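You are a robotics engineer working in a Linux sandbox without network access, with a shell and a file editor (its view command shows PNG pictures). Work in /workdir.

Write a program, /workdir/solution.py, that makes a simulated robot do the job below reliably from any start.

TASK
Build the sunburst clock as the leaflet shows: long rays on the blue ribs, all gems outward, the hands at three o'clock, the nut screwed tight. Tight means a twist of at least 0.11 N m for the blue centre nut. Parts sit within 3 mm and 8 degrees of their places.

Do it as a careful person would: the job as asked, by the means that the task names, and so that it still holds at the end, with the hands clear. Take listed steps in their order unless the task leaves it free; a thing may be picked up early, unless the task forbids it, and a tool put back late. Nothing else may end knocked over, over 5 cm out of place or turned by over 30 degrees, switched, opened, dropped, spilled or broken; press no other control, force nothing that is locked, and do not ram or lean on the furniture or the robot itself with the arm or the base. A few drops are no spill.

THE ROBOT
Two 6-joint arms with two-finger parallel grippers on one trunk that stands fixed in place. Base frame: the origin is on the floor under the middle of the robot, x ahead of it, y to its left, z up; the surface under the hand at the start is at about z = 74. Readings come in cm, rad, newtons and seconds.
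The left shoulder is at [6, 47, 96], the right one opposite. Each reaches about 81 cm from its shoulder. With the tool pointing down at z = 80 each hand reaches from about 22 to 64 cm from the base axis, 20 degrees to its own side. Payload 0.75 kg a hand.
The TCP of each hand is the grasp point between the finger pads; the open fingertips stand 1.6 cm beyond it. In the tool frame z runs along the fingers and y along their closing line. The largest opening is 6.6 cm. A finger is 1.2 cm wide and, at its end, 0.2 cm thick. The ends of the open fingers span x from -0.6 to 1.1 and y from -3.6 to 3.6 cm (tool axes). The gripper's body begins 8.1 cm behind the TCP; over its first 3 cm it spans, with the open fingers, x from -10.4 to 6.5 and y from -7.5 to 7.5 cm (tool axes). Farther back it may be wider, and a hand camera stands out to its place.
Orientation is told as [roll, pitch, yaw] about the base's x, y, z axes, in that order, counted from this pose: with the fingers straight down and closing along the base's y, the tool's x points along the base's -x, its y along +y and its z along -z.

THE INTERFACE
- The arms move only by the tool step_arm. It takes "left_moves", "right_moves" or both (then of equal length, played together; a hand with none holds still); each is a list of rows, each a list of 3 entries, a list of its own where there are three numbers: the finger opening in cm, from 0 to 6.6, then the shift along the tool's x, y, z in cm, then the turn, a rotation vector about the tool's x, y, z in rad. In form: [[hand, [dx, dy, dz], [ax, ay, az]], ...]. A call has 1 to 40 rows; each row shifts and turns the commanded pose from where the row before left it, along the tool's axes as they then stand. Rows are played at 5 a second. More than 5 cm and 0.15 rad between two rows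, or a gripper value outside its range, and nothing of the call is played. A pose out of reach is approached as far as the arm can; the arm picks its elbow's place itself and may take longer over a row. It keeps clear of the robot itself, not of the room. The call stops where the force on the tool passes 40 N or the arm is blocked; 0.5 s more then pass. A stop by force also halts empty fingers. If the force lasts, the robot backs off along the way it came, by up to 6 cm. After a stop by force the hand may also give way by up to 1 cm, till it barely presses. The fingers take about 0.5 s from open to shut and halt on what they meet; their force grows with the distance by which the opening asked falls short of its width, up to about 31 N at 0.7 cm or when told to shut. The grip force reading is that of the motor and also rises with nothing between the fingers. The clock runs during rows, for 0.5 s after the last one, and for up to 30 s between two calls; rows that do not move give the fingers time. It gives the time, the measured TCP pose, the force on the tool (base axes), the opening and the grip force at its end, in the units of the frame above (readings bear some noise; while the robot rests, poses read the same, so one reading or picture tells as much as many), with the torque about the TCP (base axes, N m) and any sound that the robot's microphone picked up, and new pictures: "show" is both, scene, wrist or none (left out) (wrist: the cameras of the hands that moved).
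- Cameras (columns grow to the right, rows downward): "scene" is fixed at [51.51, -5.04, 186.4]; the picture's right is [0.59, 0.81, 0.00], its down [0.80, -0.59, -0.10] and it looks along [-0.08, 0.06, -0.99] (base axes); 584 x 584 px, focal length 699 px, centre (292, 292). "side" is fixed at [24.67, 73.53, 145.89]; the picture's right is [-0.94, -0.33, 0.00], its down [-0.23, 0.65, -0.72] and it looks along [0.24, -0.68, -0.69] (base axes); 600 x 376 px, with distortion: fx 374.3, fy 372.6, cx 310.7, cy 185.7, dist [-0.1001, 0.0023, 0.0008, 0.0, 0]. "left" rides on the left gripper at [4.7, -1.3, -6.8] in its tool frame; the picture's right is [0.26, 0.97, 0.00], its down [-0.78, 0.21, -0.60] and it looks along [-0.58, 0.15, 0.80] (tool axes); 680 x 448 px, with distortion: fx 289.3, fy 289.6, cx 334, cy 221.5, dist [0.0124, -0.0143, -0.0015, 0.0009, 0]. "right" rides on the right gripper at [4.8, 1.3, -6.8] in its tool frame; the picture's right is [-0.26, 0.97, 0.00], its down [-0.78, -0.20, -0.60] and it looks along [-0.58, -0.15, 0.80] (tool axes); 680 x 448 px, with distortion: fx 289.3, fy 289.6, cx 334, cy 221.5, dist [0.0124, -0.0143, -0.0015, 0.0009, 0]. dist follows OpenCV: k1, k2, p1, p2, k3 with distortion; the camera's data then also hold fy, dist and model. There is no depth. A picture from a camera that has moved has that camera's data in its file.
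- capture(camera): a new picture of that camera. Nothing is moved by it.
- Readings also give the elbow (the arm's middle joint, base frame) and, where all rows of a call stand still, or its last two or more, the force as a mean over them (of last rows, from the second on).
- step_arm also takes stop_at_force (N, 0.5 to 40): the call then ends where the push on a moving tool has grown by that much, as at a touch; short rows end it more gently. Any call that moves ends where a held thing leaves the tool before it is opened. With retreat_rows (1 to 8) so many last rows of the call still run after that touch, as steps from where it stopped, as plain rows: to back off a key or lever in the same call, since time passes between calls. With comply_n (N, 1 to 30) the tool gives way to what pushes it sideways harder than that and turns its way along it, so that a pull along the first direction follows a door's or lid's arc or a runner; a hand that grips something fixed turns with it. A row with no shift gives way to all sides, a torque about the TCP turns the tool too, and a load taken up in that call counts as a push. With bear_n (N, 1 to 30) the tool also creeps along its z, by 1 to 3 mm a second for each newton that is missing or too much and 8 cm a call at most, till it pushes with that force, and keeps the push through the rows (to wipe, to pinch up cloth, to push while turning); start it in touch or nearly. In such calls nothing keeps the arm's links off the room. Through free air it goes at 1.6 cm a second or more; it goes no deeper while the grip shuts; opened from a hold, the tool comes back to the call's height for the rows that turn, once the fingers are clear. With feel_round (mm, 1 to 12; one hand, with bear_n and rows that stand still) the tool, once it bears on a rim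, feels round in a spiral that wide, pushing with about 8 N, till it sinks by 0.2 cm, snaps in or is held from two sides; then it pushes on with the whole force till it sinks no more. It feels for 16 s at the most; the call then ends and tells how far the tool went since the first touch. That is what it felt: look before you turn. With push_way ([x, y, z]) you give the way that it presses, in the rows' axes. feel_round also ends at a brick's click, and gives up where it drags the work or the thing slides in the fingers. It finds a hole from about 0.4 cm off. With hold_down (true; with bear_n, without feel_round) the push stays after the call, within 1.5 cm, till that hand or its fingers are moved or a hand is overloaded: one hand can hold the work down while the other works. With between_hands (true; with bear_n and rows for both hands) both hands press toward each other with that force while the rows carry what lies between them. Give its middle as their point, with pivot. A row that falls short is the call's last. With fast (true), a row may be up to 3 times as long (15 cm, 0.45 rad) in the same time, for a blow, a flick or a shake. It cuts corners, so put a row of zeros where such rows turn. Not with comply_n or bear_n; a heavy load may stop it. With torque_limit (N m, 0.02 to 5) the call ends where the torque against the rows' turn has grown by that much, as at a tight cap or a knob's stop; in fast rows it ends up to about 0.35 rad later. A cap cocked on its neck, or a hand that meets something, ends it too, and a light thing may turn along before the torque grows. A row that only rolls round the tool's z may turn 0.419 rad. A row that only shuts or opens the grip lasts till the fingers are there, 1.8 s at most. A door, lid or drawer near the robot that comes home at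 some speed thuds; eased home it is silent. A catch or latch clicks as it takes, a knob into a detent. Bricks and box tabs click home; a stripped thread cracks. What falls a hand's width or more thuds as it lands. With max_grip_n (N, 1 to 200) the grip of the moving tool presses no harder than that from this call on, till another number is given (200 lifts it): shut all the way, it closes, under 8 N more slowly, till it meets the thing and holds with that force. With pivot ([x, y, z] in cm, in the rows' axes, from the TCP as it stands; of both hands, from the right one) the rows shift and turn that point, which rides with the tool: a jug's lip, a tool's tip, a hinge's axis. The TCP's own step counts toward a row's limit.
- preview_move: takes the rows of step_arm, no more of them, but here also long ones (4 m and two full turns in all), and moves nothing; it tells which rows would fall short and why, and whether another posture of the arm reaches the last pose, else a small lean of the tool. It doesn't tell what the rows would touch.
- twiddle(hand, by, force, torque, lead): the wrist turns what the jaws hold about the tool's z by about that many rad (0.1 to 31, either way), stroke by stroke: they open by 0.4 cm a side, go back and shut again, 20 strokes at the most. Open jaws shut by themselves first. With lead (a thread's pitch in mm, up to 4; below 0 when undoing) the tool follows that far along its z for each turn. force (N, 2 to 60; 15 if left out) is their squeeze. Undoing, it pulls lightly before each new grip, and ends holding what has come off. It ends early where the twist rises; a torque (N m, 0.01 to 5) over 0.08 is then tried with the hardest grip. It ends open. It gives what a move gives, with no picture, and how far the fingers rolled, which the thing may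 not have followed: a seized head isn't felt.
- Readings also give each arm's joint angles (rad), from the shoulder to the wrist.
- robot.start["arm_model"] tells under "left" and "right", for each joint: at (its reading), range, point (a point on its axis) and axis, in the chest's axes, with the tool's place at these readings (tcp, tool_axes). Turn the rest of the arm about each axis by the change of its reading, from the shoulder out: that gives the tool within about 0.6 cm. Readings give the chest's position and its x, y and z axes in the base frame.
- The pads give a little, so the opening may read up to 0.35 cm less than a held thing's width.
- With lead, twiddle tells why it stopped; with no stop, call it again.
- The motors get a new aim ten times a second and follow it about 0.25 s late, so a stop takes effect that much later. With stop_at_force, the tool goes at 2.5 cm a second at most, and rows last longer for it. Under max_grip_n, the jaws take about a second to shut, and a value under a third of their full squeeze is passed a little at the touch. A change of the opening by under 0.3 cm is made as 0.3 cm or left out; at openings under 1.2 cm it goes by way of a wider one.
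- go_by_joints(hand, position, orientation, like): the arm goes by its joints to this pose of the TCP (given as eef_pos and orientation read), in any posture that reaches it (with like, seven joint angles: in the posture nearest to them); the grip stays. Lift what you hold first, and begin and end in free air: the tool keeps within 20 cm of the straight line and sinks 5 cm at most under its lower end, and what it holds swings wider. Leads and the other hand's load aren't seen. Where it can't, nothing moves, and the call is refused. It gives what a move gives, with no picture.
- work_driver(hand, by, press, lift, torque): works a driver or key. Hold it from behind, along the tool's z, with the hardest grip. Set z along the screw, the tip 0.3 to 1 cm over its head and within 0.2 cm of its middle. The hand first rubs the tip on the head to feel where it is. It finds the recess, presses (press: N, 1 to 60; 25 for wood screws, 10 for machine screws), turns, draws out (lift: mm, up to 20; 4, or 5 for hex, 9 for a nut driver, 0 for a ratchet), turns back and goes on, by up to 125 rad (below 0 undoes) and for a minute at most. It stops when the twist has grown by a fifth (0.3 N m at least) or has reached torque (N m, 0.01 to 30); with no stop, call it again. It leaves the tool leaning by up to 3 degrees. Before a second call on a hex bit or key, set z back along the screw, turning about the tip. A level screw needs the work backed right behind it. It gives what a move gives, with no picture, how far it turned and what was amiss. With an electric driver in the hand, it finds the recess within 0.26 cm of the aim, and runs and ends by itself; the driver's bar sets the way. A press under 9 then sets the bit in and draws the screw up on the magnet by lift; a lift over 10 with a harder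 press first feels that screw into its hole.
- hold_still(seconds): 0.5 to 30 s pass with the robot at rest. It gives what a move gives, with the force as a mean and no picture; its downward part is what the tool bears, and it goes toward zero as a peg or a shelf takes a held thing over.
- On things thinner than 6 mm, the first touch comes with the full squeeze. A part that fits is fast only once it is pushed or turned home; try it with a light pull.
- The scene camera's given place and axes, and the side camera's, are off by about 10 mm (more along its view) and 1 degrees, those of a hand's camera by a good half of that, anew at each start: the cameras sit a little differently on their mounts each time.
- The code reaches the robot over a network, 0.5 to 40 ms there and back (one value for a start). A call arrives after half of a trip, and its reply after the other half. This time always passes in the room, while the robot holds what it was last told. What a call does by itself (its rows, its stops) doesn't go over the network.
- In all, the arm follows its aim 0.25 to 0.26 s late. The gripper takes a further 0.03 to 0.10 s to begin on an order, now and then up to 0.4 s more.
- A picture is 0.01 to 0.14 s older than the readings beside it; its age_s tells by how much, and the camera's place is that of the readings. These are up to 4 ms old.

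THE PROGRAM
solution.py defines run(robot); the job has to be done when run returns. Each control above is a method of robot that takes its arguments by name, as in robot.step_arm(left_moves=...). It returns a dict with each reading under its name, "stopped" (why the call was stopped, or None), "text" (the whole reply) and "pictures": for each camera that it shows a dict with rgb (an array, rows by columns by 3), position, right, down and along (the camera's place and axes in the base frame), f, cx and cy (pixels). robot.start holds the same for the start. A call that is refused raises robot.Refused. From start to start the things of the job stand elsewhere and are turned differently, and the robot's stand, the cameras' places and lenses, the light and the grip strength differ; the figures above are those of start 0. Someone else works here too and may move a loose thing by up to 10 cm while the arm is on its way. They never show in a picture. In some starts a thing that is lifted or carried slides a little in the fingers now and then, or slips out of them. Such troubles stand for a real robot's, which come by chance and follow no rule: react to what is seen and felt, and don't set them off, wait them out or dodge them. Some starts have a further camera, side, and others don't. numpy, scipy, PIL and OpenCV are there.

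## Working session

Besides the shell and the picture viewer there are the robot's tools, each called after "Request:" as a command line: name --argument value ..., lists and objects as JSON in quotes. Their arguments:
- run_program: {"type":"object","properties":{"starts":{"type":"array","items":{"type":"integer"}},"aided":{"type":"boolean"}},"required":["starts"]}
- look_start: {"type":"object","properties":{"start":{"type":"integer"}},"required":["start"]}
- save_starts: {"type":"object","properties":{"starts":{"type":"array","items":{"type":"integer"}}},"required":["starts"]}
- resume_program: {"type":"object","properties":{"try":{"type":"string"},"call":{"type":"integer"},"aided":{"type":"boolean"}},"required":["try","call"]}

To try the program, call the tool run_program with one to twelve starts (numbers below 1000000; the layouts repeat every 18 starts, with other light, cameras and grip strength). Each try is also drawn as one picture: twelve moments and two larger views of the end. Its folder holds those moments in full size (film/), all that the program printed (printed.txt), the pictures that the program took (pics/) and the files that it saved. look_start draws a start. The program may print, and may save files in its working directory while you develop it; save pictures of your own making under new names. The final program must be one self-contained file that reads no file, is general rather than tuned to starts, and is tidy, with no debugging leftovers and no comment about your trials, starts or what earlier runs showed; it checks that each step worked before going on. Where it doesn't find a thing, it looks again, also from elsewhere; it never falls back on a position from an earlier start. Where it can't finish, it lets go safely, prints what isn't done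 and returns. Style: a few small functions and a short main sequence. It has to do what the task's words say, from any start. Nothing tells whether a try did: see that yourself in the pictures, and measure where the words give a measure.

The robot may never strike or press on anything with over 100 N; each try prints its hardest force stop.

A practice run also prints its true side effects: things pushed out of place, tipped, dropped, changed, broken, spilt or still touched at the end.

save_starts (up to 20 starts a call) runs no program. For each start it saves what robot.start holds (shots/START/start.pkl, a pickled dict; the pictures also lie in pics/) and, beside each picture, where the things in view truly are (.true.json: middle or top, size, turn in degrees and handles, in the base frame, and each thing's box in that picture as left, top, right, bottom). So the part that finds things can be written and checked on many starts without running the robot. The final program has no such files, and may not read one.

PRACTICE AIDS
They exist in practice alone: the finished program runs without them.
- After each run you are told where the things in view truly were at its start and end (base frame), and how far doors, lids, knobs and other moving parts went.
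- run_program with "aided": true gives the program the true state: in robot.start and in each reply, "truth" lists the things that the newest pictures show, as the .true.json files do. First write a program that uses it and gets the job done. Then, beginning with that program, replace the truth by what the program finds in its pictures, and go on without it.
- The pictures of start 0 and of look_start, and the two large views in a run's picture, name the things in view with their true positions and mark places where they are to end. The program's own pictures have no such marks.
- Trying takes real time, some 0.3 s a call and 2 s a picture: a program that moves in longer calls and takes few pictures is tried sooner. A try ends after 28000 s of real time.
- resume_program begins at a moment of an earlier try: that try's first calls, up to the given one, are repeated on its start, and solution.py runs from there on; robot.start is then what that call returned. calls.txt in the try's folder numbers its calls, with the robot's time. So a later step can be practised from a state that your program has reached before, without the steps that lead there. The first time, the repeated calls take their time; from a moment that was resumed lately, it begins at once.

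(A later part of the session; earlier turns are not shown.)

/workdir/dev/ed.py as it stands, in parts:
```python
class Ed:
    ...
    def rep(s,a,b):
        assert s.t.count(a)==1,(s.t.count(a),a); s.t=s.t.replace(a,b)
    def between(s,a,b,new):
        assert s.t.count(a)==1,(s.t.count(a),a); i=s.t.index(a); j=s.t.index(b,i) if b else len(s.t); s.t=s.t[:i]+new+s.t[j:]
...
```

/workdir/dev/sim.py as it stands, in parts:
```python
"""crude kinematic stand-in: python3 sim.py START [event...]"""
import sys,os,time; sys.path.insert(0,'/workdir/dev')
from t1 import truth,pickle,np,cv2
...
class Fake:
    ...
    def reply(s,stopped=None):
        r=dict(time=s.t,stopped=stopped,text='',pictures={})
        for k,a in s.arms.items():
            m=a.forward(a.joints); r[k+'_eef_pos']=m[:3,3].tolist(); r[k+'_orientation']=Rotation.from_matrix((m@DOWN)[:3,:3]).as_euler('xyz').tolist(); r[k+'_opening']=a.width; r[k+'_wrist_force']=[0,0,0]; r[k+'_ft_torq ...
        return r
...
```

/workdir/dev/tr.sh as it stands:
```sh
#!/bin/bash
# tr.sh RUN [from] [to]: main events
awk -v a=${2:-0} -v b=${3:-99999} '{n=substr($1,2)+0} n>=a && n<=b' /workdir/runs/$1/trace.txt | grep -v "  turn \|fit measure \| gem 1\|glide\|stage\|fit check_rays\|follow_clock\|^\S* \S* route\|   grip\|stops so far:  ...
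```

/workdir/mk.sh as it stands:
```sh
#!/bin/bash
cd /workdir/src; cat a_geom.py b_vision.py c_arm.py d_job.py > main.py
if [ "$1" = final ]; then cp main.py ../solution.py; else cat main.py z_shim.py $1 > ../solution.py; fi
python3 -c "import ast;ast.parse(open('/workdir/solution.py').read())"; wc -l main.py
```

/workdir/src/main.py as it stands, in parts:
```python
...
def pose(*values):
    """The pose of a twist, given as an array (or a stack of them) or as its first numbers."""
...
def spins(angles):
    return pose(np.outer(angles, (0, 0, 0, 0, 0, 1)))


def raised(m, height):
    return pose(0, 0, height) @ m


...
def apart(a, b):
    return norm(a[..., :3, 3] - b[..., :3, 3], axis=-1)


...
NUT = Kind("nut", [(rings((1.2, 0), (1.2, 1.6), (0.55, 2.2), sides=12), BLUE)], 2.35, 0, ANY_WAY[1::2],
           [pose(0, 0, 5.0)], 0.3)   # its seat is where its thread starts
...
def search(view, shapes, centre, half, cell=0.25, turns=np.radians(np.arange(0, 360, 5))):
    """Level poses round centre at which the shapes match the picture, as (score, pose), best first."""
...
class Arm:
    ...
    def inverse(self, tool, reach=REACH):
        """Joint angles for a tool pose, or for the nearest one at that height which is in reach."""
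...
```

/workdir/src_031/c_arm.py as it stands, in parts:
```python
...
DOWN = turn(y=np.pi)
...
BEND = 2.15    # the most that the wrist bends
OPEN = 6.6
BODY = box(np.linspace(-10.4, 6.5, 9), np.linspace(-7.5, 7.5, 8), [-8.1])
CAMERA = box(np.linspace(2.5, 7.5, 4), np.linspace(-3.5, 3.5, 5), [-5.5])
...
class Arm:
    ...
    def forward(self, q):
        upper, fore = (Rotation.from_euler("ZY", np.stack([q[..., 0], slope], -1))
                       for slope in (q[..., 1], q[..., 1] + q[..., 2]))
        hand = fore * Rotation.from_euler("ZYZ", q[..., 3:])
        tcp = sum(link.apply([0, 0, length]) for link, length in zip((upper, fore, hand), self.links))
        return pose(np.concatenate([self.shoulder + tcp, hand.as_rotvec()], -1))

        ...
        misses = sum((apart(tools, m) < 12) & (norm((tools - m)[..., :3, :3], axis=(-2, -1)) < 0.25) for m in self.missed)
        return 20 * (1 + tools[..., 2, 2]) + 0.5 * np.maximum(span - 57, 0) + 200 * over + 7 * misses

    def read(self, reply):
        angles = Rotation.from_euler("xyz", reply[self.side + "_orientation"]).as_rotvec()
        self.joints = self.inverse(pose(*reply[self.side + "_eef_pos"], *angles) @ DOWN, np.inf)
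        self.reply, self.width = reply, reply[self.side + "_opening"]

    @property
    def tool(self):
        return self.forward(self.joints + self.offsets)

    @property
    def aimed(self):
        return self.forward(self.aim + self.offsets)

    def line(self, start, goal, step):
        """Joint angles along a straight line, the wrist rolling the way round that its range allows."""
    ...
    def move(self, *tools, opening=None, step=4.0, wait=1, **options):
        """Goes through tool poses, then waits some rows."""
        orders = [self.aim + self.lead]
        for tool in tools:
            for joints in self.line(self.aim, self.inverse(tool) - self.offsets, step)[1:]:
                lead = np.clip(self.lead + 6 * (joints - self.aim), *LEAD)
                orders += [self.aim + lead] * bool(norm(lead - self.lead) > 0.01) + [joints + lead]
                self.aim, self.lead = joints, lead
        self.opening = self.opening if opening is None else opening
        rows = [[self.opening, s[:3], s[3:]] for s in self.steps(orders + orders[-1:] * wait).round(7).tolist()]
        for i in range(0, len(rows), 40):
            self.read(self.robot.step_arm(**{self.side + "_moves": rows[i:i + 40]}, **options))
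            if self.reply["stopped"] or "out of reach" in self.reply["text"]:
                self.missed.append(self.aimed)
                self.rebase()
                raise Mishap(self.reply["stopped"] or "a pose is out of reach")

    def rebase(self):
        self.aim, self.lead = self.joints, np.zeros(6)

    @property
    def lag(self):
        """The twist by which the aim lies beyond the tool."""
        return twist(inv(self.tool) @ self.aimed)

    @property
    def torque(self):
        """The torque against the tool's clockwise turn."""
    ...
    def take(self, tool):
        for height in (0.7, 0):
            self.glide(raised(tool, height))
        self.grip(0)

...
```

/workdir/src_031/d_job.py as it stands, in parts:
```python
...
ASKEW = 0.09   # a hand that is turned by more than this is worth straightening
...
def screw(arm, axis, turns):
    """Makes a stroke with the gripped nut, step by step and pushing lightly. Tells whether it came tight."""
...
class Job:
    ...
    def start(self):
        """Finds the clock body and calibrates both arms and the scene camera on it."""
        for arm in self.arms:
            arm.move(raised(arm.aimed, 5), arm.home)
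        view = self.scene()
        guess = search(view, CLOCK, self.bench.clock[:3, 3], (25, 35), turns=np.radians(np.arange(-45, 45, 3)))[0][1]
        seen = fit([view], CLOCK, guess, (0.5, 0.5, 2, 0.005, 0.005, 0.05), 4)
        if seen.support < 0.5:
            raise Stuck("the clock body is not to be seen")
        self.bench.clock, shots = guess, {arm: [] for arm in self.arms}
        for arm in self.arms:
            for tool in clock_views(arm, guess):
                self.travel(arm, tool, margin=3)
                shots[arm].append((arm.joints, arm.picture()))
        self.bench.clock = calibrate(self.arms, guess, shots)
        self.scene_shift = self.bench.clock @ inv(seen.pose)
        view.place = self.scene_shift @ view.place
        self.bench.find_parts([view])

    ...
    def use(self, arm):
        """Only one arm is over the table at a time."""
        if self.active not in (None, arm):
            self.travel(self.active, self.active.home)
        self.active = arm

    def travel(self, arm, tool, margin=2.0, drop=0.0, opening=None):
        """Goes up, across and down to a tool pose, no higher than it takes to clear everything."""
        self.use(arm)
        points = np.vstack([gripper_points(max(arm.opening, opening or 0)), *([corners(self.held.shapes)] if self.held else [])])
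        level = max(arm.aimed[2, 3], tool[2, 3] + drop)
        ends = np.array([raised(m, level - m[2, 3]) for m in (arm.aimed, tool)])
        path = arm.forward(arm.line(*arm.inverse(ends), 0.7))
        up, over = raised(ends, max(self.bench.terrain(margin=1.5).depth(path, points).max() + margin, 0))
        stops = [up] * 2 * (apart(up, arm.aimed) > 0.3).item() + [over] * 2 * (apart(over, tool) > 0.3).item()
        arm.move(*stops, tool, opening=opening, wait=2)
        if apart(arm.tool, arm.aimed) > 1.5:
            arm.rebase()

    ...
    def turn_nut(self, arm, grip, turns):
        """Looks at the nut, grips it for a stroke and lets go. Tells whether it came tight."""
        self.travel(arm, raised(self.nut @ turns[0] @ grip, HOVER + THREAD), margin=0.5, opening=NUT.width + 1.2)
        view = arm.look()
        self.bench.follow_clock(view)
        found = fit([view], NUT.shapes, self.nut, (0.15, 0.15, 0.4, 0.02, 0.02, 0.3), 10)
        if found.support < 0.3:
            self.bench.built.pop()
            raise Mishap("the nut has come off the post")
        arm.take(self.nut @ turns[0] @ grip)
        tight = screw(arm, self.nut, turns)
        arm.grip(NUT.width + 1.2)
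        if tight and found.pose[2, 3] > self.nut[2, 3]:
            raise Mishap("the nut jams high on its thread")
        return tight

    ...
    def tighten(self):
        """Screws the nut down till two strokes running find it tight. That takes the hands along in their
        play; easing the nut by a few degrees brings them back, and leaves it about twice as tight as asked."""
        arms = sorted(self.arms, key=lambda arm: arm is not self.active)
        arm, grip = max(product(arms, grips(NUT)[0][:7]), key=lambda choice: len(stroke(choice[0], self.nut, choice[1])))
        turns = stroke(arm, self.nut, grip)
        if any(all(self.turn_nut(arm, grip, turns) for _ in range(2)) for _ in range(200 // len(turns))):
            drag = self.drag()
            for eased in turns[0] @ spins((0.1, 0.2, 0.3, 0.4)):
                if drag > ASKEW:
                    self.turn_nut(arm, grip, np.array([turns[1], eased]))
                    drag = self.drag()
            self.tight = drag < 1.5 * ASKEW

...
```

```bash
cd /workdir; cat > /tmp/g2.py <<'E'
import re,glob,numpy as np
np.set_printoptions(precision=1, suppress=True, linewidth=220)
E=[]
for r in sorted(glob.glob('runs/028_*')+glob.glob('runs/03[01]_*')):
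    T=[t for t in open(r+'/trace.txt') if 'fit ' not in t]
    for a,b in zip(T,T[1:]):
        m=re.search(r'glide (\w+) \[(.*?)\] err mm \[(.*?)\] deg \[(.*?)\] lag \[(.*?)\]',a)
        if m and ' grip 0 ' in b:
            e=np.array(m[3].split(),float); E.append(e)
            if np.linalg.norm(e)>4: print(r[5:],a[:150].strip(),'|',b.split(']',1)[1][:20])
E=np.array(E); print(len(E),E.mean(0),E.std(0),np.quantile(np.linalg.norm(E,axis=1),[.5,.9,.95,.99]))
E
python3 /tmp/g2.py
```

```text
028_start40 [166 401s]       glide right [47.72  4.89 76.77] err mm [-0.17 -1.8   3.86] deg [ 0.06  0.04 -0.34] lag [-0.28 -0.95 -1.35] F [-9.2, -13.6, 2.6] |     grip 0 1.22 [47.
028_start40 [312 694s]       glide right [ 40.45 -29.56  76.79] err mm [-3.95 -0.8  -0.7 ] deg [-0.22  0.56  0.06] lag [-3.11  0.57  5.29] F [-4.8, -2.9, 3.7] |     grip 0 1.22 [ 40
028_start40 [403 916s]       glide right [54.28 -1.94 79.23] err mm [-26.65 -21.45  13.5 ] deg [ 0.88 -0.99  0.03] lag [ 5.73  4.54 23.75] F [-6.1, -5.3, 6.6] |     grip 0 0.0 [51.2
028_start57 [522 1185s]       glide right [49.66 -1.9  83.57] err mm [1.32 1.51 3.86] deg [ 0.27 -0.3   0.19] lag [-1.41  2.08  7.26] F [3.2, 2.5, 1.1] |     grip 0 2.17 [49.
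028_start57 [678 1415s]       glide right [49.81 -1.8  83.57] err mm [1.59 0.62 3.93] deg [-0.01 -0.41  0.09] lag [-2.94  0.46 12.15] F [0.9, 1.5, 2.4] |     grip 0 2.25 [49.
028_start67 [636 1258s]       glide right [43.15 -6.7  83.58] err mm [-0.87 -1.47 -3.69] deg [-0.52  0.38  0.16] lag [ 0.16  1.88 -1.22] F [-6.6, -6.9, 1.3] |     grip 0 2.27 [42.
028_start69 [58 137s]       glide left [51.13 27.97 76.9 ] err mm [-3.71  1.03 -2.94] deg [ 0.45  0.71 -0.2 ] lag [-3.36 -1.51 -1.31] F [-8.0, 2.6, 1.3] |     grip 0 1.21 [50.
030_start58 [185 452s]       glide right [ 50.72 -42.56  76.78] err mm [-4.4   1.15 -1.58] deg [0.1  0.64 0.29] lag [-1.02  4.01 -3.02] F [-5.1, -0.2, 2.9] |     grip 0 1.22 [ 50
030_start58 [526 1182s]       glide right [ 59.44 -17.36  78.77] err mm [1.4  1.23 9.18] deg [ 0.28 -1.18  0.49] lag [ 1.68  1.85 12.18] F [-2.1, -1.4, 10.2] |     grip 0 2.17 [ 59
030_start58 [594 1293s]       glide right [ 53.54 -11.55  83.71] err mm [-0.93 -0.46 -4.04] deg [-0.26  0.23  0.13] lag [-1.68 -0.27  0.  ] F [12.5, 7.1, 0.7] |     grip 0 2.3 [ 53.
030_start58 [611 1317s]       glide right [ 53.49 -11.56  83.71] err mm [-0.54 -0.66 -4.32] deg [-0.31  0.53  0.16] lag [-3.21 -0.57 -0.78] F [-13.1, -8.4, -0.1] |     grip 0 2.26 [ 53
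030_start58 [628 1342s]       glide right [ 53.5  -11.54  83.71] err mm [-1.91 -2.46 -4.62] deg [-0.71  0.65 -0.  ] lag [-3.97 -2.58 -2.2 ] F [-12.8, -8.1, 0.8] |     grip 0 2.15 [ 53
030_start58 [645 1366s]       glide right [ 53.5  -11.54  83.71] err mm [2.56 2.6  5.87] deg [ 0.54 -0.66 -0.03] lag [-1.36  1.51  5.3 ] F [0.1, 0.8, 2.5] |     grip 0 2.3 [ 53.
030_start58 [679 1416s]       glide right [ 53.64 -11.49  83.71] err mm [-1.68 -0.42 -7.15] deg [-0.36  0.39 -0.08] lag [-4.01 -0.47 -9.32] F [13.8, 9.5, -1.2] |     grip 0 2.17 [ 53
030_start59 [176 406s]       glide right [ 42.49 -32.27  76.75] err mm [-3.69 -1.45 -2.01] deg [-0.35  0.84  0.13] lag [-1.3   3.27  3.4 ] F [-3.4, -1.2, 5.5] |     grip 0 1.21 [ 42
030_start59 [447 1054s]       glide right [36.75  9.8  76.9 ] err mm [1.57 2.6  4.21] deg [ 0.48 -0.25  0.06] lag [1.64 4.57 7.53] F [-0.7, -1.9, 2.5] |     grip 0 2.3 [36.9
030_start59 [526 1174s]       glide right [49.04 -1.59 83.77] err mm [-1.55 -1.35 -3.61] deg [-0.56  0.6   0.21] lag [0.42 2.47 2.62] F [-9.2, -8.3, 0.8] |     grip 0 2.14 [48.
030_start65 [54 121s]       glide left [58.06 29.31 76.69] err mm [-3.27 -1.57 -2.65] deg [ 0.3   0.87 -0.3 ] lag [-3.92 -2.63  0.4 ] F [-8.1, 2.5, 5.4] |     grip 0 1.22 [57.
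030_start65 [403 812s]       glide left [48.98  4.19 83.62] err mm [ 1.62 -0.92  4.77] deg [-0.46 -0.5  -0.06] lag [4.18 0.26 4.41] F [1.7, -1.5, 2.2] |     grip 0 2.3 [49.1
030_start65 [417 832s]       glide left [49.    4.14 83.62] err mm [-1.85 -0.58 -3.76] deg [ 0.01  0.01 -0.12] lag [ 1.54  0.91 -2.  ] F [6.2, -7.4, -0.2] |     grip 0 2.3 [48.8
030_start65 [487 931s]       glide left [48.99  4.18 83.62] err mm [-0.22 -0.86  4.45] deg [-0.16 -0.16 -0.01] lag [2.55 0.51 4.92] F [-0.1, 1.5, 1.7] |     grip 0 2.3 [48.9
030_start65 [571 1050s]       glide left [49.02  4.15 83.62] err mm [ 0.43 -1.61  3.67] deg [-0.37 -0.47  0.32] lag [3.68 0.35 5.12] F [2.3, -2.0, 2.7] |     grip 0 2.3 [49.1
030_start65 [585 1070s]       glide left [49.13  4.1  83.62] err mm [ 0.77 -0.8   4.95] deg [-0.44 -0.27 -0.23] lag [3.61 1.5  6.01] F [2.8, -1.1, 2.6] |     grip 0 2.32 [49.
030_start65 [652 1174s]       glide left [49.02  4.13 83.62] err mm [ 0.51 -0.36  4.29] deg [-0.38 -0.37  0.2 ] lag [3.61 1.1  8.42] F [2.2, -1.2, 1.9] |     grip 0 2.32 [49.
030_start65 [665 1205s]       glide left [49.06  4.14 83.62] err mm [ 1.32 -0.18  4.28] deg [-0.32 -0.2   0.12] lag [4.78 1.84 8.23] F [1.8, -1.8, 2.4] |     grip 0 2.32 [49.
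030_start65 [678 1235s]       glide left [49.02  4.13 83.62] err mm [-1.    1.   -4.68] deg [ 0.29 -0.23  0.03] lag [ 2.48  1.14 -1.95] F [12.7, -13.5, -1.9] |     grip 0 2.32 [48.
030_start70 [386 832s]       glide right [48.68 -1.64 83.87] err mm [0.17 0.66 5.26] deg [ 0.43 -0.47  0.05] lag [-2.75 -0.76 -1.59] F [-9.0, -10.0, 0.1] |     grip 0 2.33 [48.
030_start70 [490 982s]       glide right [48.67 -1.63 83.87] err mm [0.93 0.81 4.32] deg [ 0.18 -0.5  -0.14] lag [-1.44  0.57  3.09] F [3.7, 2.9, 2.7] |     grip 0 2.26 [48.
030_start70 [503 1001s]       glide right [48.73 -1.65 83.87] err mm [-1.3  -1.72 -5.33] deg [-0.29  0.38  0.03] lag [-2.15 -0.12  0.33] F [2.3, 0.6, 0.9] |     grip 0 2.29 [48.
030_start70 [568 1094s]       glide right [48.75 -1.6  83.87] err mm [-1.56 -0.83 -5.42] deg [-0.16  0.3   0.18] lag [-2.77  1.61  0.43] F [5.7, 5.2, 2.0] |     grip 0 2.15 [48.
030_start70 [620 1169s]       glide right [48.61 -1.71 83.87] err mm [-1.57 -1.18 -4.37] deg [-0.53  0.35  0.28] lag [-2.96  0.89  3.67] F [2.8, 2.8, 1.7] |     grip 0 2.29 [48.
030_start70 [646 1207s]       glide right [48.65 -1.64 83.87] err mm [-2.21  0.26 -6.67] deg [-0.14  0.11 -0.07] lag [-2.93  1.79 -2.14] F [-0.4, -0.1, 0.6] |     grip 0 2.15 [48.
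030_start70 [659 1226s]       glide right [48.64 -1.69 83.87] err mm [-1.32 -0.49 -4.17] deg [ 0.02  0.16 -0.17] lag [-2.98  1.01 -0.67] F [-6.9, -5.8, -1.0] |     grip 0 2.29 [48.
030_start70 [667 1237s]       glide right [48.61 -1.68 83.87] err mm [-0.81 -1.03 -6.18] deg [-0.05  0.16 -0.33] lag [-2.29  1.    0.9 ] F [3.9, 4.2, 1.6] |     grip 0 2.29 [48.
030_start80 [295 603s]       glide right [ 55.34 -41.8   75.54] err mm [1.62 2.07 4.65] deg [ 0.59 -0.04 -0.72] lag [0.19 6.23 2.27] F [-4.9, 1.0, 7.8] |     grip 0 2.07 [ 55
030_start80 [543 995s]       glide left [43.72  3.62 83.54] err mm [-0.5   1.06 -4.3 ] deg [0.24 0.39 0.04] lag [-2.21  0.74 -0.33] F [-9.4, 11.7, -0.1] |     grip 0 2.15 [43.
030_start80 [569 1044s]       glide left [43.72  3.56 83.54] err mm [ 2.13 -2.59  3.53] deg [-0.45 -0.51 -0.15] lag [-0.44 -0.11  3.05] F [4.9, -4.4, 1.6] |     grip 0 2.22 [43.
030_start85 [101 230s]       glide left [54.61 34.17 76.86] err mm [-3.58  0.27 -2.12] deg [0.22 0.64 0.1 ] lag [-1.26 -2.85 -0.96] F [-8.5, 1.2, 2.4] |     grip 0 1.2 [54.3
031_start20 [510 1063s]       glide right [48.16 -6.55 83.48] err mm [0.12 0.42 4.24] deg [-0.01  0.07 -0.03] lag [-1.12  1.56 -1.24] F [-4.6, -4.8, 0.0] |     grip 0 2.32 [48.
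031_start20 [682 1328s]       glide right [48.14 -6.53 83.48] err mm [0.49 1.   5.33] deg [-0.02 -0.1  -0.17] lag [-2.49  1.29 -0.08] F [-2.2, -1.6, 0.9] |     grip 0 2.32 [48.
031_start20 [714 1409s]       glide right [48.83 -5.84 83.48] err mm [-0.66 -1.35 -3.78] deg [-0.26  0.23 -0.36] lag [ 0.76 -1.98 -2.29] F [6.1, 6.1, 0.8] |     grip 0 2.19 [48.
031_start20 [724 1423s]       glide right [48.82 -5.82 83.48] err mm [ 1.66  1.92 12.99] deg [ 0.73 -0.78  0.04] lag [ 1.11 -0.24 -0.8 ] F [2.0, 1.3, -4.2] |     grip 0 0.0 [49.0
031_start20 [772 1495s]       glide right [49.16 -5.75 83.57] err mm [ 0.38 -0.57  4.51] deg [ 0.05 -0.12 -0.  ] lag [-1.21 -0.3  -0.44] F [-2.8, -2.4, 1.4] |     grip 0 2.3 [49.2
031_start23 [483 1025s]       glide right [48.75 -1.73 83.69] err mm [-1.81 -1.08 -4.91] deg [-0.68  0.53  0.23] lag [-1.39 -1.77 -0.04] F [-11.0, -8.5, 0.9] |     grip 0 2.13 [48.
031_start24 [328 728s]       glide right [34.33  2.18 76.96] err mm [-4.72 -1.35 -1.72] deg [-0.47  0.46  0.2 ] lag [ -4.56  -7.62 -15.13] F [-5.7, -3.9, 3.5] |     grip 0 1.12 [34.
031_start27 [98 228s]       glide right [35.77  2.8  76.67] err mm [1.45 2.96 2.59] deg [ 0.75 -0.37  0.02] lag [3.69 1.33 6.05] F [0.5, 1.3, 2.5] |     grip 0 1.2 [35.8
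031_start27 [237 533s]       glide left [43.09 28.59 76.8 ] err mm [-2.55  2.61 -2.32] deg [0.14 0.51 0.15] lag [-1.3   0.91 -0.25] F [-4.2, 2.8, 0.7] |     grip 0 1.2 [42.8
031_start27 [601 1248s]       glide right [48.32 -6.42 83.63] err mm [-1.95 -2.93 -7.81] deg [-0.45  0.22 -0.24] lag [-0.08  0.96 -3.07] F [10.7, 10.7, -0.8] |     grip 0 2.3 [48.0
031_start27 [644 1310s]       glide right [48.37 -6.4  83.63] err mm [-0.77 -2.15 -4.39] deg [-0.22  0.25 -0.22] lag [ 0.75  2.08 -1.48] F [-0.5, 0.1, -0.2] |     grip 0 2.3 [48.2
031_start27 [659 1342s]       glide right [48.35 -6.43 83.63] err mm [-0.92  0.2   4.6 ] deg [ 0.39 -0.27 -0.01] lag [2.79 4.03 7.33] F [1.4, 0.6, 3.3] |     grip 0 2.28 [48.
031_start31 [39 93s]       glide left [52.6  18.38 76.71] err mm [ 3.22 -0.99  2.69] deg [-0.14 -0.45 -0.21] lag [ 1.01 -0.3   2.34] F [8.8, -5.4, -0.8] |     grip 0 1.21 [52.
611 [-0.5 -0.1 -0.2] [1.5 1.3 2. ] [1.6 3.8 4.5 6.9]
```

```bash
cd /workdir; dev/tr.sh 031_start20 228 252 | grep -v "fit " | cut -c1-190; dev/tr.sh 031_start20 238 246 | grep "fit " | cut -c1-190 | head -40; echo; dev/tr.sh 031_start23 90 112 | grep -v "fit rec\|fit gem\|fit measure " | cut -c1-190
```

```text
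[230 488s]    lower 0.21 span 56.5
[233 491s] NEXT short ray
[235 493s]    located short ray [ 54.73  -2.32  77.68 -16.75  -7.36  29.61] tilt 18
[238 509s]    located short ray [ 54.77  -2.31  77.72 -19.11  -5.1   30.13] tilt 20
[238 509s] BUILT short ray 9 2.5
[244 524s] REJECT short ray [ 6.58  4.22  0.58 -4.18  1.45 29.68]
[248 542s]    located short ray [ 54.75  -2.42  77.69 -20.66  -6.51  29.65] tilt 21
[244 524s]       fit measure_built clock 1 sup 0.80/0.80 sc 1115 at [48.19 -6.49 76.99] moved [ 0.05  0.11  0.05  0.2  -0.02  0.04]
[244 524s]       fit measure_built clock 1 sup 0.93/0.93 sc 1361 at [48.22 -6.53 76.97] moved [ 0.07  0.07  0.04 -0.03 -0.31 -0.07]
[244 524s]       fit measure_built clock 1 sup 0.90/0.90 sc 1723 at [48.23 -6.47 76.98] moved [ 0.08  0.13  0.05  0.06  0.07 -0.14]
[244 524s]       fit measure_built held 3 sup 0.98/0.95 sc 317 at [54.7  -2.34 77.51] moved [-0.04  0.36 -0.   -3.62  2.45 -0.3 ]

[90 203s]       fit look_at_held held 1 sup 0.72/0.72 sc 129 at [48.42 -9.15 80.35] moved [-0.02 -0.04  0.17  0.03  0.05  0.1 ]
[90 203s]       fit look_at_held held 1 sup 0.74/0.74 sc 132 at [48.39 -9.19 80.29] moved [-0.07 -0.06  0.23  0.04 -1.02 -0.22]
[93 208s]    lower 0.12 span 56.9
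[96 212s]       fit fit_next long ray 1 sup 0.87/0.87 sc 269 at [ 48.57 -10.85  77.54] moved [ 0.26 -0.02 -0.08  0.43  6.26 -0.31]
[96 212s] NEXT long ray
[98 214s]    located long ray [ 48.68 -10.73  77.8   12.76   0.36 -91.82] tilt 11
[100 220s]    located long ray [ 48.6  -10.75  77.73   6.39   2.08 -90.42] tilt 6
[100 220s] BUILT long ray 3 2.5
[106 235s]       fit measure_built clock 1 sup 0.90/0.90 sc 1058 at [48.66 -1.45 77.08] moved [ 0.03  0.04  0.05 -0.02 -0.01 -0.01]
[106 235s]       fit measure_built clock 1 sup 0.73/0.73 sc 949 at [48.66 -1.51 77.07] moved [ 0.03 -0.02  0.04  0.26  0.02 -0.14]
[106 235s]       fit measure_built clock 1 sup 0.78/0.78 sc 919 at [48.7  -1.54 77.13] moved [ 0.07 -0.05  0.09  0.02 -0.25  0.02]
[106 235s]       fit measure_built held 3 sup 0.90/0.83 sc 561 at [ 48.59 -10.69  77.71] moved [ 0.1  -0.    0.1  -1.43  4.75  0.09]
[106 235s] REJECT long ray [ -0.    -9.2    0.68   2.61   4.86 -89.85]
[109 246s]    located long ray [ 48.63 -10.77  77.72   7.94   0.95 -90.51] tilt 7
```

```bash
cd /workdir; cat dev/ed.py; sed -n 1,200p dev/sim.py | grep -n "def \|class " ; python3 - <<'E'
import sys; sys.path.insert(0,'/workdir/dev')
from ed import Ed
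with Ed('c_arm.py') as e:
    e.rep('''OPEN = 6.6
''','''SAG = 1.0      # how far the tool hangs below the commanded pose
OPEN = 6.6
''')
    e.rep('''            if self.reply["stopped"] or "out of reach" in self.reply["text"]:''',
          '''            if self.reply["stopped"] or (tools and "out of reach" in self.reply["text"]):''')
    e.rep('''    def rebase(self):
        self.aim, self.lead = self.joints, np.zeros(6)
''','''    def rebase(self):
        self.aim, self.lead = self.joints, np.zeros(6)

    def settle(self):
        """Commands the aim as an absolute pose, so that errors of the relative rows do not add up."""
        tool, self.lead = raised(self.forward(self.aim), SAG), np.zeros(6)
        angles = Rotation.from_matrix((tool @ DOWN)[:3, :3]).as_euler("xyz")
        self.read(self.robot.go_by_joints(hand=self.side, position=tool[:3, 3].tolist(), orientation=angles.tolist(),
                                          like=np.insert(self.aim, 2, 0).tolist()))
''')
with Ed('d_job.py') as e:
    e.rep('''            arm.move(raised(arm.aimed, 5), arm.home)
''','''            arm.move(raised(arm.aimed, 5), arm.home)
            arm.settle()
''')
    e.rep('''            self.travel(self.active, self.active.home)
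''','''            self.travel(self.active, self.active.home)
            self.active.settle()
''')
    e.rep('''apart(arm.tool, arm.aimed) > 1.5:''','''apart(arm.tool, arm.aimed) > 2:''')
    e.rep('''        arm.take(self.nut @ turns[0] @ grip)
        tight = screw(arm, self.nut, turns)
''','''        arm.take(self.nut @ turns[0] @ grip)
        tight = abs(arm.width - NUT.width) < 0.4 and screw(arm, self.nut, turns)
''')
    e.rep('''            for eased in turns[0] @ spins((0.1, 0.2, 0.3, 0.4)):
                if drag > ASKEW:
                    self.turn_nut(arm, grip, np.array([turns[1], eased]))
''','''            for angle in (0.35, 0.45, 0.55, 0.65):
                if drag > ASKEW:
                    self.turn_nut(arm, grip, turns[3] @ spins((0, angle)))
''')
E
grep -n "def stroke" -A6 src/d_job.py; grep -n "class Robot" -A75 dev/sim.py | cut -c1-220
```

```text
class Ed:
    def __init__(s,p): s.p='/workdir/src/'+p; s.t=open(s.p).read()
    def rep(s,a,b):
        assert s.t.count(a)==1,(s.t.count(a),a); s.t=s.t.replace(a,b)
    def between(s,a,b,new):
        assert s.t.count(a)==1,(s.t.count(a),a); i=s.t.index(a); j=s.t.index(b,i) if b else len(s.t); s.t=s.t[:i]+new+s.t[j:]
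    def __enter__(s): return s
    def __exit__(s,e,*a):
        if not e: open(s.p,'w').write(s.t)
7:class Fake:
8:    class Refused(Exception): pass
9:    def __init__(s,n,events):
16:    def reply(s,stopped=None):
21:    def drop(s,p):
27:    def step_arm(s,left_moves=None,right_moves=None,**kw):
50:    def twiddle(s,hand,**kw):
54:    def capture(s,camera):
66:        def paint(pts,fr,c):
270:def stroke(arm, axis, grip):
271-    """The longest run of turns, clockwise about an upright axis, that an arm can make with a grip."""
272-    turns = spins(np.radians(np.arange(360, -360, -15)))
273-    runs = np.split(turns, np.flatnonzero(arm.strain(axis @ turns @ grip, 1) > 8))
274-    return max((run[1:20] for run in runs), key=len)
275-
276-
```

```bash
cd /workdir; python3 - <<'E'
import sys; sys.path.insert(0,'/workdir/dev')
from ed import Ed
with Ed('c_arm.py') as e:
    e.between('    def settle(self):','    @property\n    def lag','''    def settle(self):
        """Commands the aim as an absolute pose, so that errors of the relative rows do not add up."""
        tool = raised(self.forward(self.aim), SAG)
        angles = Rotation.from_matrix((tool @ DOWN)[:3, :3]).as_euler("xyz")
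        with suppress(self.robot.Refused):
            self.read(self.robot.go_by_joints(hand=self.side, position=tool[:3, 3].tolist(), orientation=angles.tolist(),
                                              like=np.insert(self.aim, 2, 0).tolist()))
            self.lead = np.zeros(6)

''')
with Ed('d_job.py') as e:
    e.rep('turns[3] @ spins((0, angle))','turns[:4][-1] @ spins((0, angle))')
E
sed -n 1,56p dev/sim.py | cut -c1-240
```

```text
"""crude kinematic stand-in: python3 sim.py START [event...]"""
import sys,os,time; sys.path.insert(0,'/workdir/dev')
from t1 import truth,pickle,np,cv2
import runpy,types
G=types.SimpleNamespace(**runpy.run_path('/workdir/src/main.py')); globals().update({k:v for k,v in vars(G).items() if k[0]!='_'})
NAME={'long ray':LONG,'short ray':SHORT,'clock dial':DIAL,'hour hand':HOUR,'minute hand':MINUTE,'blue centre nut':NUT}
class Fake:
    class Refused(Exception): pass
    def __init__(s,n,events):
        s.start=pickle.load(open(f'/workdir/shots/{n}/start.pkl','rb')); s.arms={k:Arm(s,k) for k in ('left','right')}; T=truth(n); s.t=0; s.ev=events; s.screwed=0; s.picks=0
        mh=[t for t in T if t['name']=='minute hand'][0]['centre']; s.clock=pose(mh[0]-.6,mh[1]+37.2,77.1); s.parts=[]; s.rng=np.random.default_rng(n)
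        for t in T:
            k=NAME[t['name']]; p=Part(k,pose(*t['centre'][:2],75-k.bottom,0,0,np.radians(t['yaw']+90))@pose({HOUR:-1.25,MINUTE:-2.15}.get(k,0))); s.parts.append(p)
            if t['tilt']==90: p.pose=raised(p.pose,.07-1)@turn(x=np.pi/2)
        for a in s.arms.values(): a.offsets=s.rng.normal(size=6)*OFFSET_SIGMA*.6; a.cmd=a.forward(a.joints); a.cam=a.mount; a.mount=a.mount@pose(s.rng.normal(size=6)*MOUNT_SIGMA*.6); a.held=None
    def reply(s,stopped=None):
        r=dict(time=s.t,stopped=stopped,text='',pictures={})
        for k,a in s.arms.items():
            m=a.forward(a.joints); r[k+'_eef_pos']=m[:3,3].tolist(); r[k+'_orientation']=Rotation.from_matrix((m@DOWN)[:3,:3]).as_euler('xyz').tolist(); r[k+'_opening']=a.width; r[k+'_wrist_force']=[0,0,0]; r[k+'_ft_torque']=[0,0,.3*(s.scre
        return r
    def drop(s,p):
        for seat in p.kind.seats:
            e=twist(inv(s.clock@seat)@p.pose)
            if norm(e[:2])<(.9 if p.kind is NUT else .25) and abs(e[2])<(3 if p.kind is NUT else 1) and (abs(e[5])<.1 or p.kind is NUT): p.pose=s.clock@seat@pose(0,0,-min(s.screwed,39)/78*(p.kind is NUT),0,0,e[5]*(p.kind is NUT)); return
        k=round(np.arctan2(p.pose[2,1],p.pose[2,2])/(np.pi/2)); z=78.1 if norm(p.pose[:2,3]-s.clock[:2,3])<10 else 75
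        p.pose=pose(*p.pose[:2,3],z-p.kind.bottom+.07*(k%2),0,0,np.arctan2(p.pose[1,0],p.pose[0,0]))@turn(x=k*np.pi/2)
    def step_arm(s,left_moves=None,right_moves=None,**kw):
        for k,rows in (('left',left_moves),('right',right_moves)):
            a=s.arms[k]
            for o,d,w in rows or []:
                assert norm(d)<=5 and (norm(w)<=.15 or norm(w[:2])==0 and abs(w[2])<=.419) and 0<=o<=6.6 and len(rows)<=40,(o,d,w)
                a.cmd=a.cmd@pose(*d,*w); q=a.inverse(a.cmd,99); assert norm(a.wrist(a.cmd))<60.55 and abs(q[5])<3.05 and abs(q[5]-a.joints[5])<1,(a.wrist(a.cmd),q); s.t+=.2
                if norm(d)+norm(w)>0: q=a.inverse(a.cmd@pose(s.rng.normal(size=6)*([.04]*3+[.002]*3)),99); a.joints=np.clip(a.joints,q+1e-3*np.array([-3,-6,-9,-1,0,-3]),q+1e-3*np.array([3,27,-4,5,12,3]))
                if a.held:
                    p,h=a.held; old=p.pose; p.pose=a.tool@h
                    if p.kind is NUT and apart(p.pose,raised(s.clock,5))<2.3:
                        s.screwed-=twist(inv(old)@p.pose)[5]
                    if o>p.kind.width: a.held=None; s.drop(p)
                    elif f'slip{s.picks}' in s.ev and p.pose[2,3]>79.5: s.ev.remove(f'slip{s.picks}'); a.held=None; s.drop(p); a.width=0; return s.reply('left the tool')
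                    elif f'slide{s.picks}' in s.ev and p.pose[2,3]>79: s.ev.remove(f'slide{s.picks}'); a.held=(p,pose(.5,0,.2,0,.15)@h)
                elif o<a.width:
                    for p in s.parts:
                        h=inv(a.tool)@p.pose
                        if o<p.kind.width<a.width and abs(h[1,3])<.7 and abs(h[0,3])<3 and abs(h[2,3]-1.3)<2:
                            h[1,3]=0; a.held=(p,h); s.picks+=1
                            if p.kind in (LONG,SHORT):
                                R=h[:3,:3]; j=abs(R[1]).argmax(); y=np.array([0,np.sign(R[1,j]),0]); h[:3,:3]=Rotation.align_vectors([y],[R[:,j]])[0].as_matrix()@R
                a.width=a.held[0].kind.width-.1 if a.held else o
        s.t+=.5; return s.reply()
    def twiddle(s,hand,**kw):
        a=s.arms[hand]
        if a.held: s.drop(a.held[0]); a.held=None
        a.width=3.2; return {**s.reply(),'text':'the twist rose'}
    def capture(s,camera):
        p=dict(s.start['pictures'][camera]); p.pop('dist',0); p['fy']=p['f']; im=np.zeros_like(p['rgb'])+np.uint8([215,165,100]); a=s.arms.get(camera); place=camera_place(p)
        if a:
```

```bash
cd /workdir; python3 - <<'E'
p='/workdir/dev/sim.py'; t=open(p).read()
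t=t.replace("    def twiddle(s,hand,**kw):","""    def go_by_joints(s,hand,position,orientation,like):
        a=s.arms[hand]; m=pose(*position,*Rotation.from_euler('xyz',orientation).as_rotvec())@DOWN; a.cmd=raised(m,-1); a.joints=a.inverse(a.cmd,99); assert norm(np.delete(like,2)-a.joints)<.1; return s.reply()
    def twiddle(s,hand,**kw):""")
open(p,'w').write(t)
E
./mk.sh; cd dev; (timeout 400 python3 sim.py 3 2>&1 | tail -5) ; grep -E "MISHAP|TIGHT|DRAG|rebase" /tmp/sim3/trace.txt | head
```

```text
1254 main.py
cpu 90 sim 1184.7000000000944 calls 723
seated 15 picks 72 screwed 40.82524241479061
[712 1157s] DRAG 0.2
[712 1157s] TIGHT True
```

Request:
run_program --starts '[35,61,33,36,19,76]' --aided true

```text
start 35: the program ran to its end; ended at 1262 s after 679 calls; force stops 0; side effects: none; picture: runs/033_start35/film.png
truly, at the start (base frame, cm): long ray middle [50.7, 40.0, 75.8], turned -33.0 degrees; short ray middle [29.6, -38.1, 75.8], turned 142.0 degrees; short ray middle [34.5, -31.5, 75.8], turned -88.0 degrees; long ray middle [53.8, 28.5, 75.8], turned -91.0 degrees; short ray middle [37.9, -22.9, 75.8], turned 42.0 degrees; short ray middle [29.1, -19.9, 75.8], turned -144.0 degrees; long ray middle [53.8, 23.5, 75.8], turned -90.0 degrees; short ray middle [31.3, 40.7, 75.8], turned 155.0 degrees; short ray middle [28.4, 30.7, 75.8], turned -28.0 degrees; long ray middle [53.7, 16.2, 75.8], turned -1.0 degrees; short ray middle [38.1, 26.7, 75.8], turned -41.0 degrees; short ray middle [39.9, 18.6, 75.8], turned 88.0 degrees; clock dial middle [53.2, -24.7, 75.7], turned -169.0 degrees; hour hand middle [51.3, -45.5, 75.4], turned -169.0 degrees; minute hand middle [44.2, -38.5, 75.4], turned -90.0 degrees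; blue centre nut middle [44.3, 30.4, 76.1], turned 147.0 degrees
truly, at the end (base frame, cm): long ray middle [52.6, -1.3, 77.9], turned -89.0 degrees; short ray middle [39.8, -8.3, 77.9], turned 151.0 degrees; short ray middle [50.4, -5.3, 77.9], turned -119.0 degrees; long ray middle [34.4, -1.6, 77.9], turned 91.0 degrees; short ray middle [36.8, -5.5, 77.9], turned 121.0 degrees; short ray middle [47.6, -8.2, 77.9], turned -149.0 degrees; long ray middle [43.3, 7.6, 77.9], turned 1.0 degrees; short ray middle [39.5, 5.3, 77.9], turned 31.0 degrees; short ray middle [36.7, 2.3, 77.9], turned 61.0 degrees; long ray middle [43.7, -10.6, 77.9], turned -179.0 degrees; short ray middle [47.3, 5.4, 77.9], turned -29.0 degrees; short ray middle [50.2, 2.6, 77.9], turned -59.0 degrees; clock dial middle [43.5, -1.5, 79.0], turned -89.0 degrees; hour hand middle [43.4, -2.7, 80.2], turned 176.0 degrees; minute hand middle [45.7, -1.6, 81.1], turned -94.0 degrees; blue centre nut middle [43.5, -1.5, 82.6], turned 78.0 degrees
cpu 64 sim 1262.5 calls 680

start 61: the program ran to its end; ended at 1885 s after 983 calls; force stops 5, the hardest at 43 N; side effects: none; picture: runs/033_start61/film.png
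truly, at the start (base frame, cm): long ray middle [53.4, 38.8, 74.6], turned 79.0 degrees; short ray middle [34.9, -43.2, 75.8], turned -78.0 degrees; short ray middle [40.4, -36.4, 75.8], turned -3.0 degrees; long ray middle [53.8, 23.5, 75.8], turned -91.0 degrees; short ray middle [34.7, -29.5, 75.8], turned 173.0 degrees; short ray middle [25.8, -26.5, 74.6], turned 25.0 degrees; long ray middle [53.8, 18.5, 75.8], turned -90.0 degrees; short ray middle [26.2, 36.5, 74.6], turned -15.0 degrees; short ray middle [34.5, 23.5, 75.8], turned -91.0 degrees; long ray middle [50.4, 15.2, 75.8], turned 93.0 degrees; short ray middle [31.0, 16.7, 75.8], turned -69.0 degrees; short ray middle [33.3, 10.2, 75.8], turned 119.0 degrees; clock dial middle [53.2, -29.0, 75.7], turned 169.0 degrees; hour hand middle [46.5, -48.9, 75.4], turned 108.0 degrees; minute hand middle [44.2, -43.5, 75.4], turned -90.0 degrees; blue centre nut middle [42.4, 26.6, 76.1], turned 162.0 degrees
truly, at the end (base frame, cm): long ray middle [43.4, 2.6, 77.9], turned 1.0 degrees; short ray middle [50.5, -10.3, 77.9], turned -119.0 degrees; short ray middle [36.9, -10.5, 77.9], turned 121.0 degrees; long ray middle [52.7, -6.3, 77.9], turned -89.0 degrees; short ray middle [50.4, -2.4, 77.9], turned -59.0 degrees; short ray middle [47.7, -13.2, 77.9], turned -149.0 degrees; long ray middle [43.8, -15.6, 77.9], turned -179.0 degrees; short ray middle [47.4, 0.4, 77.9], turned -29.0 degrees; short ray middle [36.7, -2.7, 77.9], turned 62.0 degrees; long ray middle [34.5, -6.7, 77.9], turned 92.0 degrees; short ray middle [39.6, 0.2, 77.9], turned 31.0 degrees; short ray middle [39.8, -13.3, 77.9], turned 152.0 degrees; clock dial middle [43.6, -6.5, 79.0], turned -89.0 degrees; hour hand middle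 [43.5, -7.7, 80.2], turned 176.0 degrees; minute hand middle [45.8, -6.6, 81.1], turned -94.0 degrees; blue centre nut middle [43.6, -6.5, 82.6], turned 126.0 degrees
cpu 112 sim 1884.6 calls 984

start 33: the program ran to its end; ended at 1514 s after 768 calls; force stops 0; side effects: none; picture: runs/033_start33/film.png
truly, at the start (base frame, cm): long ray middle [50.9, 26.8, 75.8], turned -177.0 degrees; short ray middle [29.4, -53.3, 75.8], turned 68.0 degrees; short ray middle [37.4, -46.9, 75.8], turned 7.0 degrees; long ray middle [56.3, 17.2, 75.8], turned 157.0 degrees; short ray middle [27.0, -42.7, 75.6], turned 154.0 degrees; short ray middle [38.1, -32.7, 75.8], turned -106.0 degrees; long ray middle [53.8, 8.5, 75.8], turned -90.0 degrees; short ray middle [32.6, 26.0, 75.8], turned 119.0 degrees; short ray middle [30.0, 13.9, 75.8], turned 51.0 degrees; long ray middle [44.5, 2.1, 75.8], turned -25.0 degrees; short ray middle [34.5, 8.5, 75.8], turned -92.0 degrees; short ray middle [37.4, 0.2, 75.8], turned 127.0 degrees; clock dial middle [50.9, -36.9, 75.7], turned 173.0 degrees; hour hand middle [53.7, -60.1, 75.4], turned -123.0 degrees; minute hand middle [44.2, -53.5, 75.4], turned -90.0 degrees; blue centre nut middle [41.3, 19.1, 76.1], turned 25.0 degrees
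truly, at the end (base frame, cm): long ray middle [52.7, -16.2, 77.9], turned -89.0 degrees; short ray middle [47.4, -9.5, 77.9], turned -29.0 degrees; short ray middle [47.6, -23.1, 77.9], turned -149.0 degrees; long ray middle [43.4, -7.3, 77.9], turned 1.0 degrees; short ray middle [36.9, -20.5, 77.9], turned 121.0 degrees; short ray middle [39.8, -23.3, 77.9], turned 151.0 degrees; long ray middle [34.5, -16.6, 77.9], turned 91.0 degrees; short ray middle [39.5, -9.7, 77.9], turned 31.0 degrees; short ray middle [50.3, -12.4, 77.9], turned -59.0 degrees; long ray middle [43.8, -25.5, 77.9], turned -179.0 degrees; short ray middle [50.4, -20.2, 77.9], turned -119.0 degrees; short ray middle [36.7, -12.6, 77.9], turned 61.0 degrees; clock dial middle [43.6, -16.4, 79.0], turned -89.0 degrees; hour hand middle [43.5, -17.7, 80.2], turned 176.0 degrees; minute hand middle [45.7, -16.6, 81.1], turned -94.0 degrees; blue centre nut middle [43.6, -16.4, 82.6], turned -28.0 degrees
cpu 77 sim 1513.7 calls 769

start 36: the program ran to its end; ended at 1269 s after 675 calls; force stops 0; side effects: none; picture: runs/033_start36/film.png
truly, at the start (base frame, cm): long ray middle [46.2, 37.0, 75.8], turned -25.0 degrees; short ray middle [38.8, -34.0, 75.8], turned -179.0 degrees; short ray middle [28.7, -31.2, 75.8], turned -2.0 degrees; long ray middle [53.8, 28.5, 75.8], turned -91.0 degrees; short ray middle [33.3, -23.9, 75.8], turned -99.0 degrees; short ray middle [31.1, -18.0, 75.8], turned -92.0 degrees; long ray middle [53.8, 23.5, 75.8], turned -90.0 degrees; short ray middle [37.3, 40.6, 75.8], turned 51.0 degrees; short ray middle [36.4, 27.1, 75.8], turned -44.0 degrees; long ray middle [46.6, 14.0, 75.8], turned 76.0 degrees; short ray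 middle [27.7, 25.0, 75.8], turned -180.0 degrees; short ray middle [31.1, 21.5, 75.8], turned 2.0 degrees; clock dial middle [52.3, -27.2, 75.7], turned -84.0 degrees; hour hand middle [46.1, -43.3, 75.4], turned 123.0 degrees; minute hand middle [44.2, -38.5, 75.4], turned -90.0 degrees; blue centre nut middle [43.5, 25.5, 76.1], turned -90.0 degrees
truly, at the end (base frame, cm): long ray middle [43.4, 7.7, 77.9], turned 1.0 degrees; short ray middle [39.8, -8.3, 77.9], turned 151.0 degrees; short ray middle [50.5, -5.2, 77.9], turned -119.0 degrees; long ray middle [52.7, -1.2, 77.9], turned -88.0 degrees; short ray middle [47.7, -8.1, 77.9], turned -149.0 degrees; short ray middle [36.9, -5.5, 77.9], turned 121.0 degrees; long ray middle [43.8, -10.5, 77.9], turned -178.0 degrees; short ray middle [39.5, 5.3, 77.9], turned 31.0 degrees; short ray middle [47.4, 5.4, 77.9], turned -29.0 degrees; long ray middle [34.5, -1.6, 77.9], turned 91.0 degrees; short ray middle [36.7, 2.3, 77.9], turned 61.0 degrees; short ray middle [50.3, 2.6, 77.9], turned -58.0 degrees; clock dial middle [43.6, -1.4, 79.0], turned -89.0 degrees; hour hand middle [43.5, -2.7, 80.2], turned 177.0 degrees; minute hand middle [45.7, -1.6, 81.1], turned -94.0 degrees; blue centre nut middle [43.6, -1.4, 82.6], turned -148.0 degrees
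cpu 61 sim 1268.5 calls 676

start 19: the program ran to its end; ended at 1656 s after 815 calls; force stops 0; side effects: none; picture: runs/033_start19/film.png
truly, at the start (base frame, cm): long ray middle [55.4, 30.2, 75.8], turned 116.0 degrees; short ray middle [35.1, -49.5, 75.8], turned -121.0 degrees; short ray middle [41.9, -42.6, 75.8], turned 122.0 degrees; long ray middle [58.8, 18.5, 75.8], turned -91.0 degrees; short ray middle [39.5, -36.5, 75.8], turned -89.0 degrees; short ray middle [34.6, -26.9, 75.8], turned -172.0 degrees; long ray middle [61.5, 9.5, 75.8], turned -169.0 degrees; short ray middle [42.4, 23.5, 75.8], turned -92.0 degrees; short ray middle [39.5, 18.5, 75.8], turned -91.0 degrees; long ray middle [52.8, 4.2, 75.8], turned 82.0 degrees; short ray middle [46.9, 12.5, 75.8], turned 107.0 degrees; short ray middle [31.4, 4.2, 75.5], turned -149.0 degrees; clock dial middle [53.8, -31.1, 75.7], turned -102.0 degrees; hour hand middle [58.0, -52.7, 75.4], turned -17.0 degrees; minute hand middle [49.2, -48.5, 75.4], turned -90.0 degrees; blue centre nut middle [48.4, 19.4, 76.1], turned -172.0 degrees
truly, at the end (base frame, cm): long ray middle [39.4, -11.6, 77.9], turned 91.0 degrees; short ray middle [41.9, -15.5, 77.9], turned 121.0 degrees; short ray middle [52.6, -18.1, 77.9], turned -148.0 degrees; long ray middle [48.7, -20.5, 77.9], turned -179.0 degrees; short ray middle [52.3, -4.6, 77.9], turned -29.0 degrees; short ray middle [55.4, -15.2, 77.9], turned -119.0 degrees; long ray middle [48.4, -2.3, 77.9], turned 1.0 degrees; short ray middle [44.5, -4.7, 77.9], turned 31.0 degrees; short ray middle [41.7, -7.6, 77.9], turned 61.0 degrees; long ray middle [57.6, -11.2, 77.9], turned -89.0 degrees; short ray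 middle [55.3, -7.4, 77.9], turned -59.0 degrees; short ray middle [44.8, -18.3, 77.9], turned 151.0 degrees; clock dial middle [48.5, -11.4, 79.0], turned -90.0 degrees; hour hand middle [48.5, -12.7, 80.2], turned 177.0 degrees; minute hand middle [50.7, -11.6, 81.1], turned -94.0 degrees; blue centre nut middle [48.6, -11.5, 82.6], turned -22.0 degrees
cpu 85 sim 1655.8 calls 816

start 76: the program ran to its end; ended at 828 s after 380 calls; force stops 4, the hardest at 51 N; side effects: none; picture: runs/033_start76/film.png
truly, at the start (base frame, cm): long ray middle [61.9, 29.1, 75.8], turned 90.0 degrees; short ray middle [43.3, -48.5, 75.8], turned -80.0 degrees; short ray middle [49.1, -42.9, 75.8], turned 103.0 degrees; long ray middle [63.8, 18.5, 75.8], turned -91.0 degrees; short ray middle [36.9, -37.7, 75.6], turned -69.0 degrees; short ray middle [39.5, -29.8, 75.8], turned 100.0 degrees; long ray middle [63.8, 13.5, 75.8], turned -90.0 degrees; short ray middle [37.1, 27.6, 75.7], turned 62.0 degrees; short ray middle [44.5, 18.5, 75.8], turned -91.0 degrees; long ray middle [58.4, 3.5, 75.8], turned -83.0 degrees; short ray middle [37.9, 10.9, 75.8], turned -16.0 degrees; short ray middle [39.6, 1.8, 75.8], turned 93.0 degrees; clock dial middle [61.0, -37.0, 75.7], turned -84.0 degrees; hour hand middle [63.3, -50.5, 75.4], turned 86.0 degrees; minute hand middle [54.2, -48.5, 75.4], turned -90.0 degrees; blue centre nut middle [53.9, 18.6, 76.1], turned 91.0 degrees
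truly, at the end (base frame, cm): long ray middle [44.5, -11.4, 77.9], turned 90.0 degrees; short ray middle [60.3, -15.4, 77.9], turned -121.0 degrees; short ray middle [46.7, -15.3, 77.9], turned 120.0 degrees; long ray middle [53.4, -20.5, 77.9], turned 179.0 degrees; short ray middle [57.4, -18.3, 77.9], turned -151.0 degrees; short ray middle [49.6, -18.2, 77.9], turned 150.0 degrees; long ray middle [53.6, -2.3, 77.9], turned -1.0 degrees; short ray middle [37.1, 27.6, 75.7], turned 62.0 degrees; short ray middle [44.6, 18.5, 75.8], turned -91.0 degrees; long ray middle [62.7, -11.5, 77.9], turned -90.0 degrees; short ray middle [57.5, -4.7, 77.9], turned -30.0 degrees; short ray middle [46.8, -7.5, 77.9], turned 60.0 degrees; clock dial middle [61.0, -37.0, 75.7], turned -84.0 degrees; hour hand middle [63.3, -50.5, 75.4], turned 86.0 degrees; minute hand middle [54.2, -48.5, 75.4], turned -90.0 degrees; blue centre nut middle [53.9, 18.6, 76.1], turned 91.0 degrees
Stopped because row 21 steps farther than a row can; nothing moved. Not done: fit the short ray, fit the short ray, fit the dial, fit the hour hand, fit the minute hand, fit the nut, tighten the nut
cpu 63 sim 828.2 calls 380
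```

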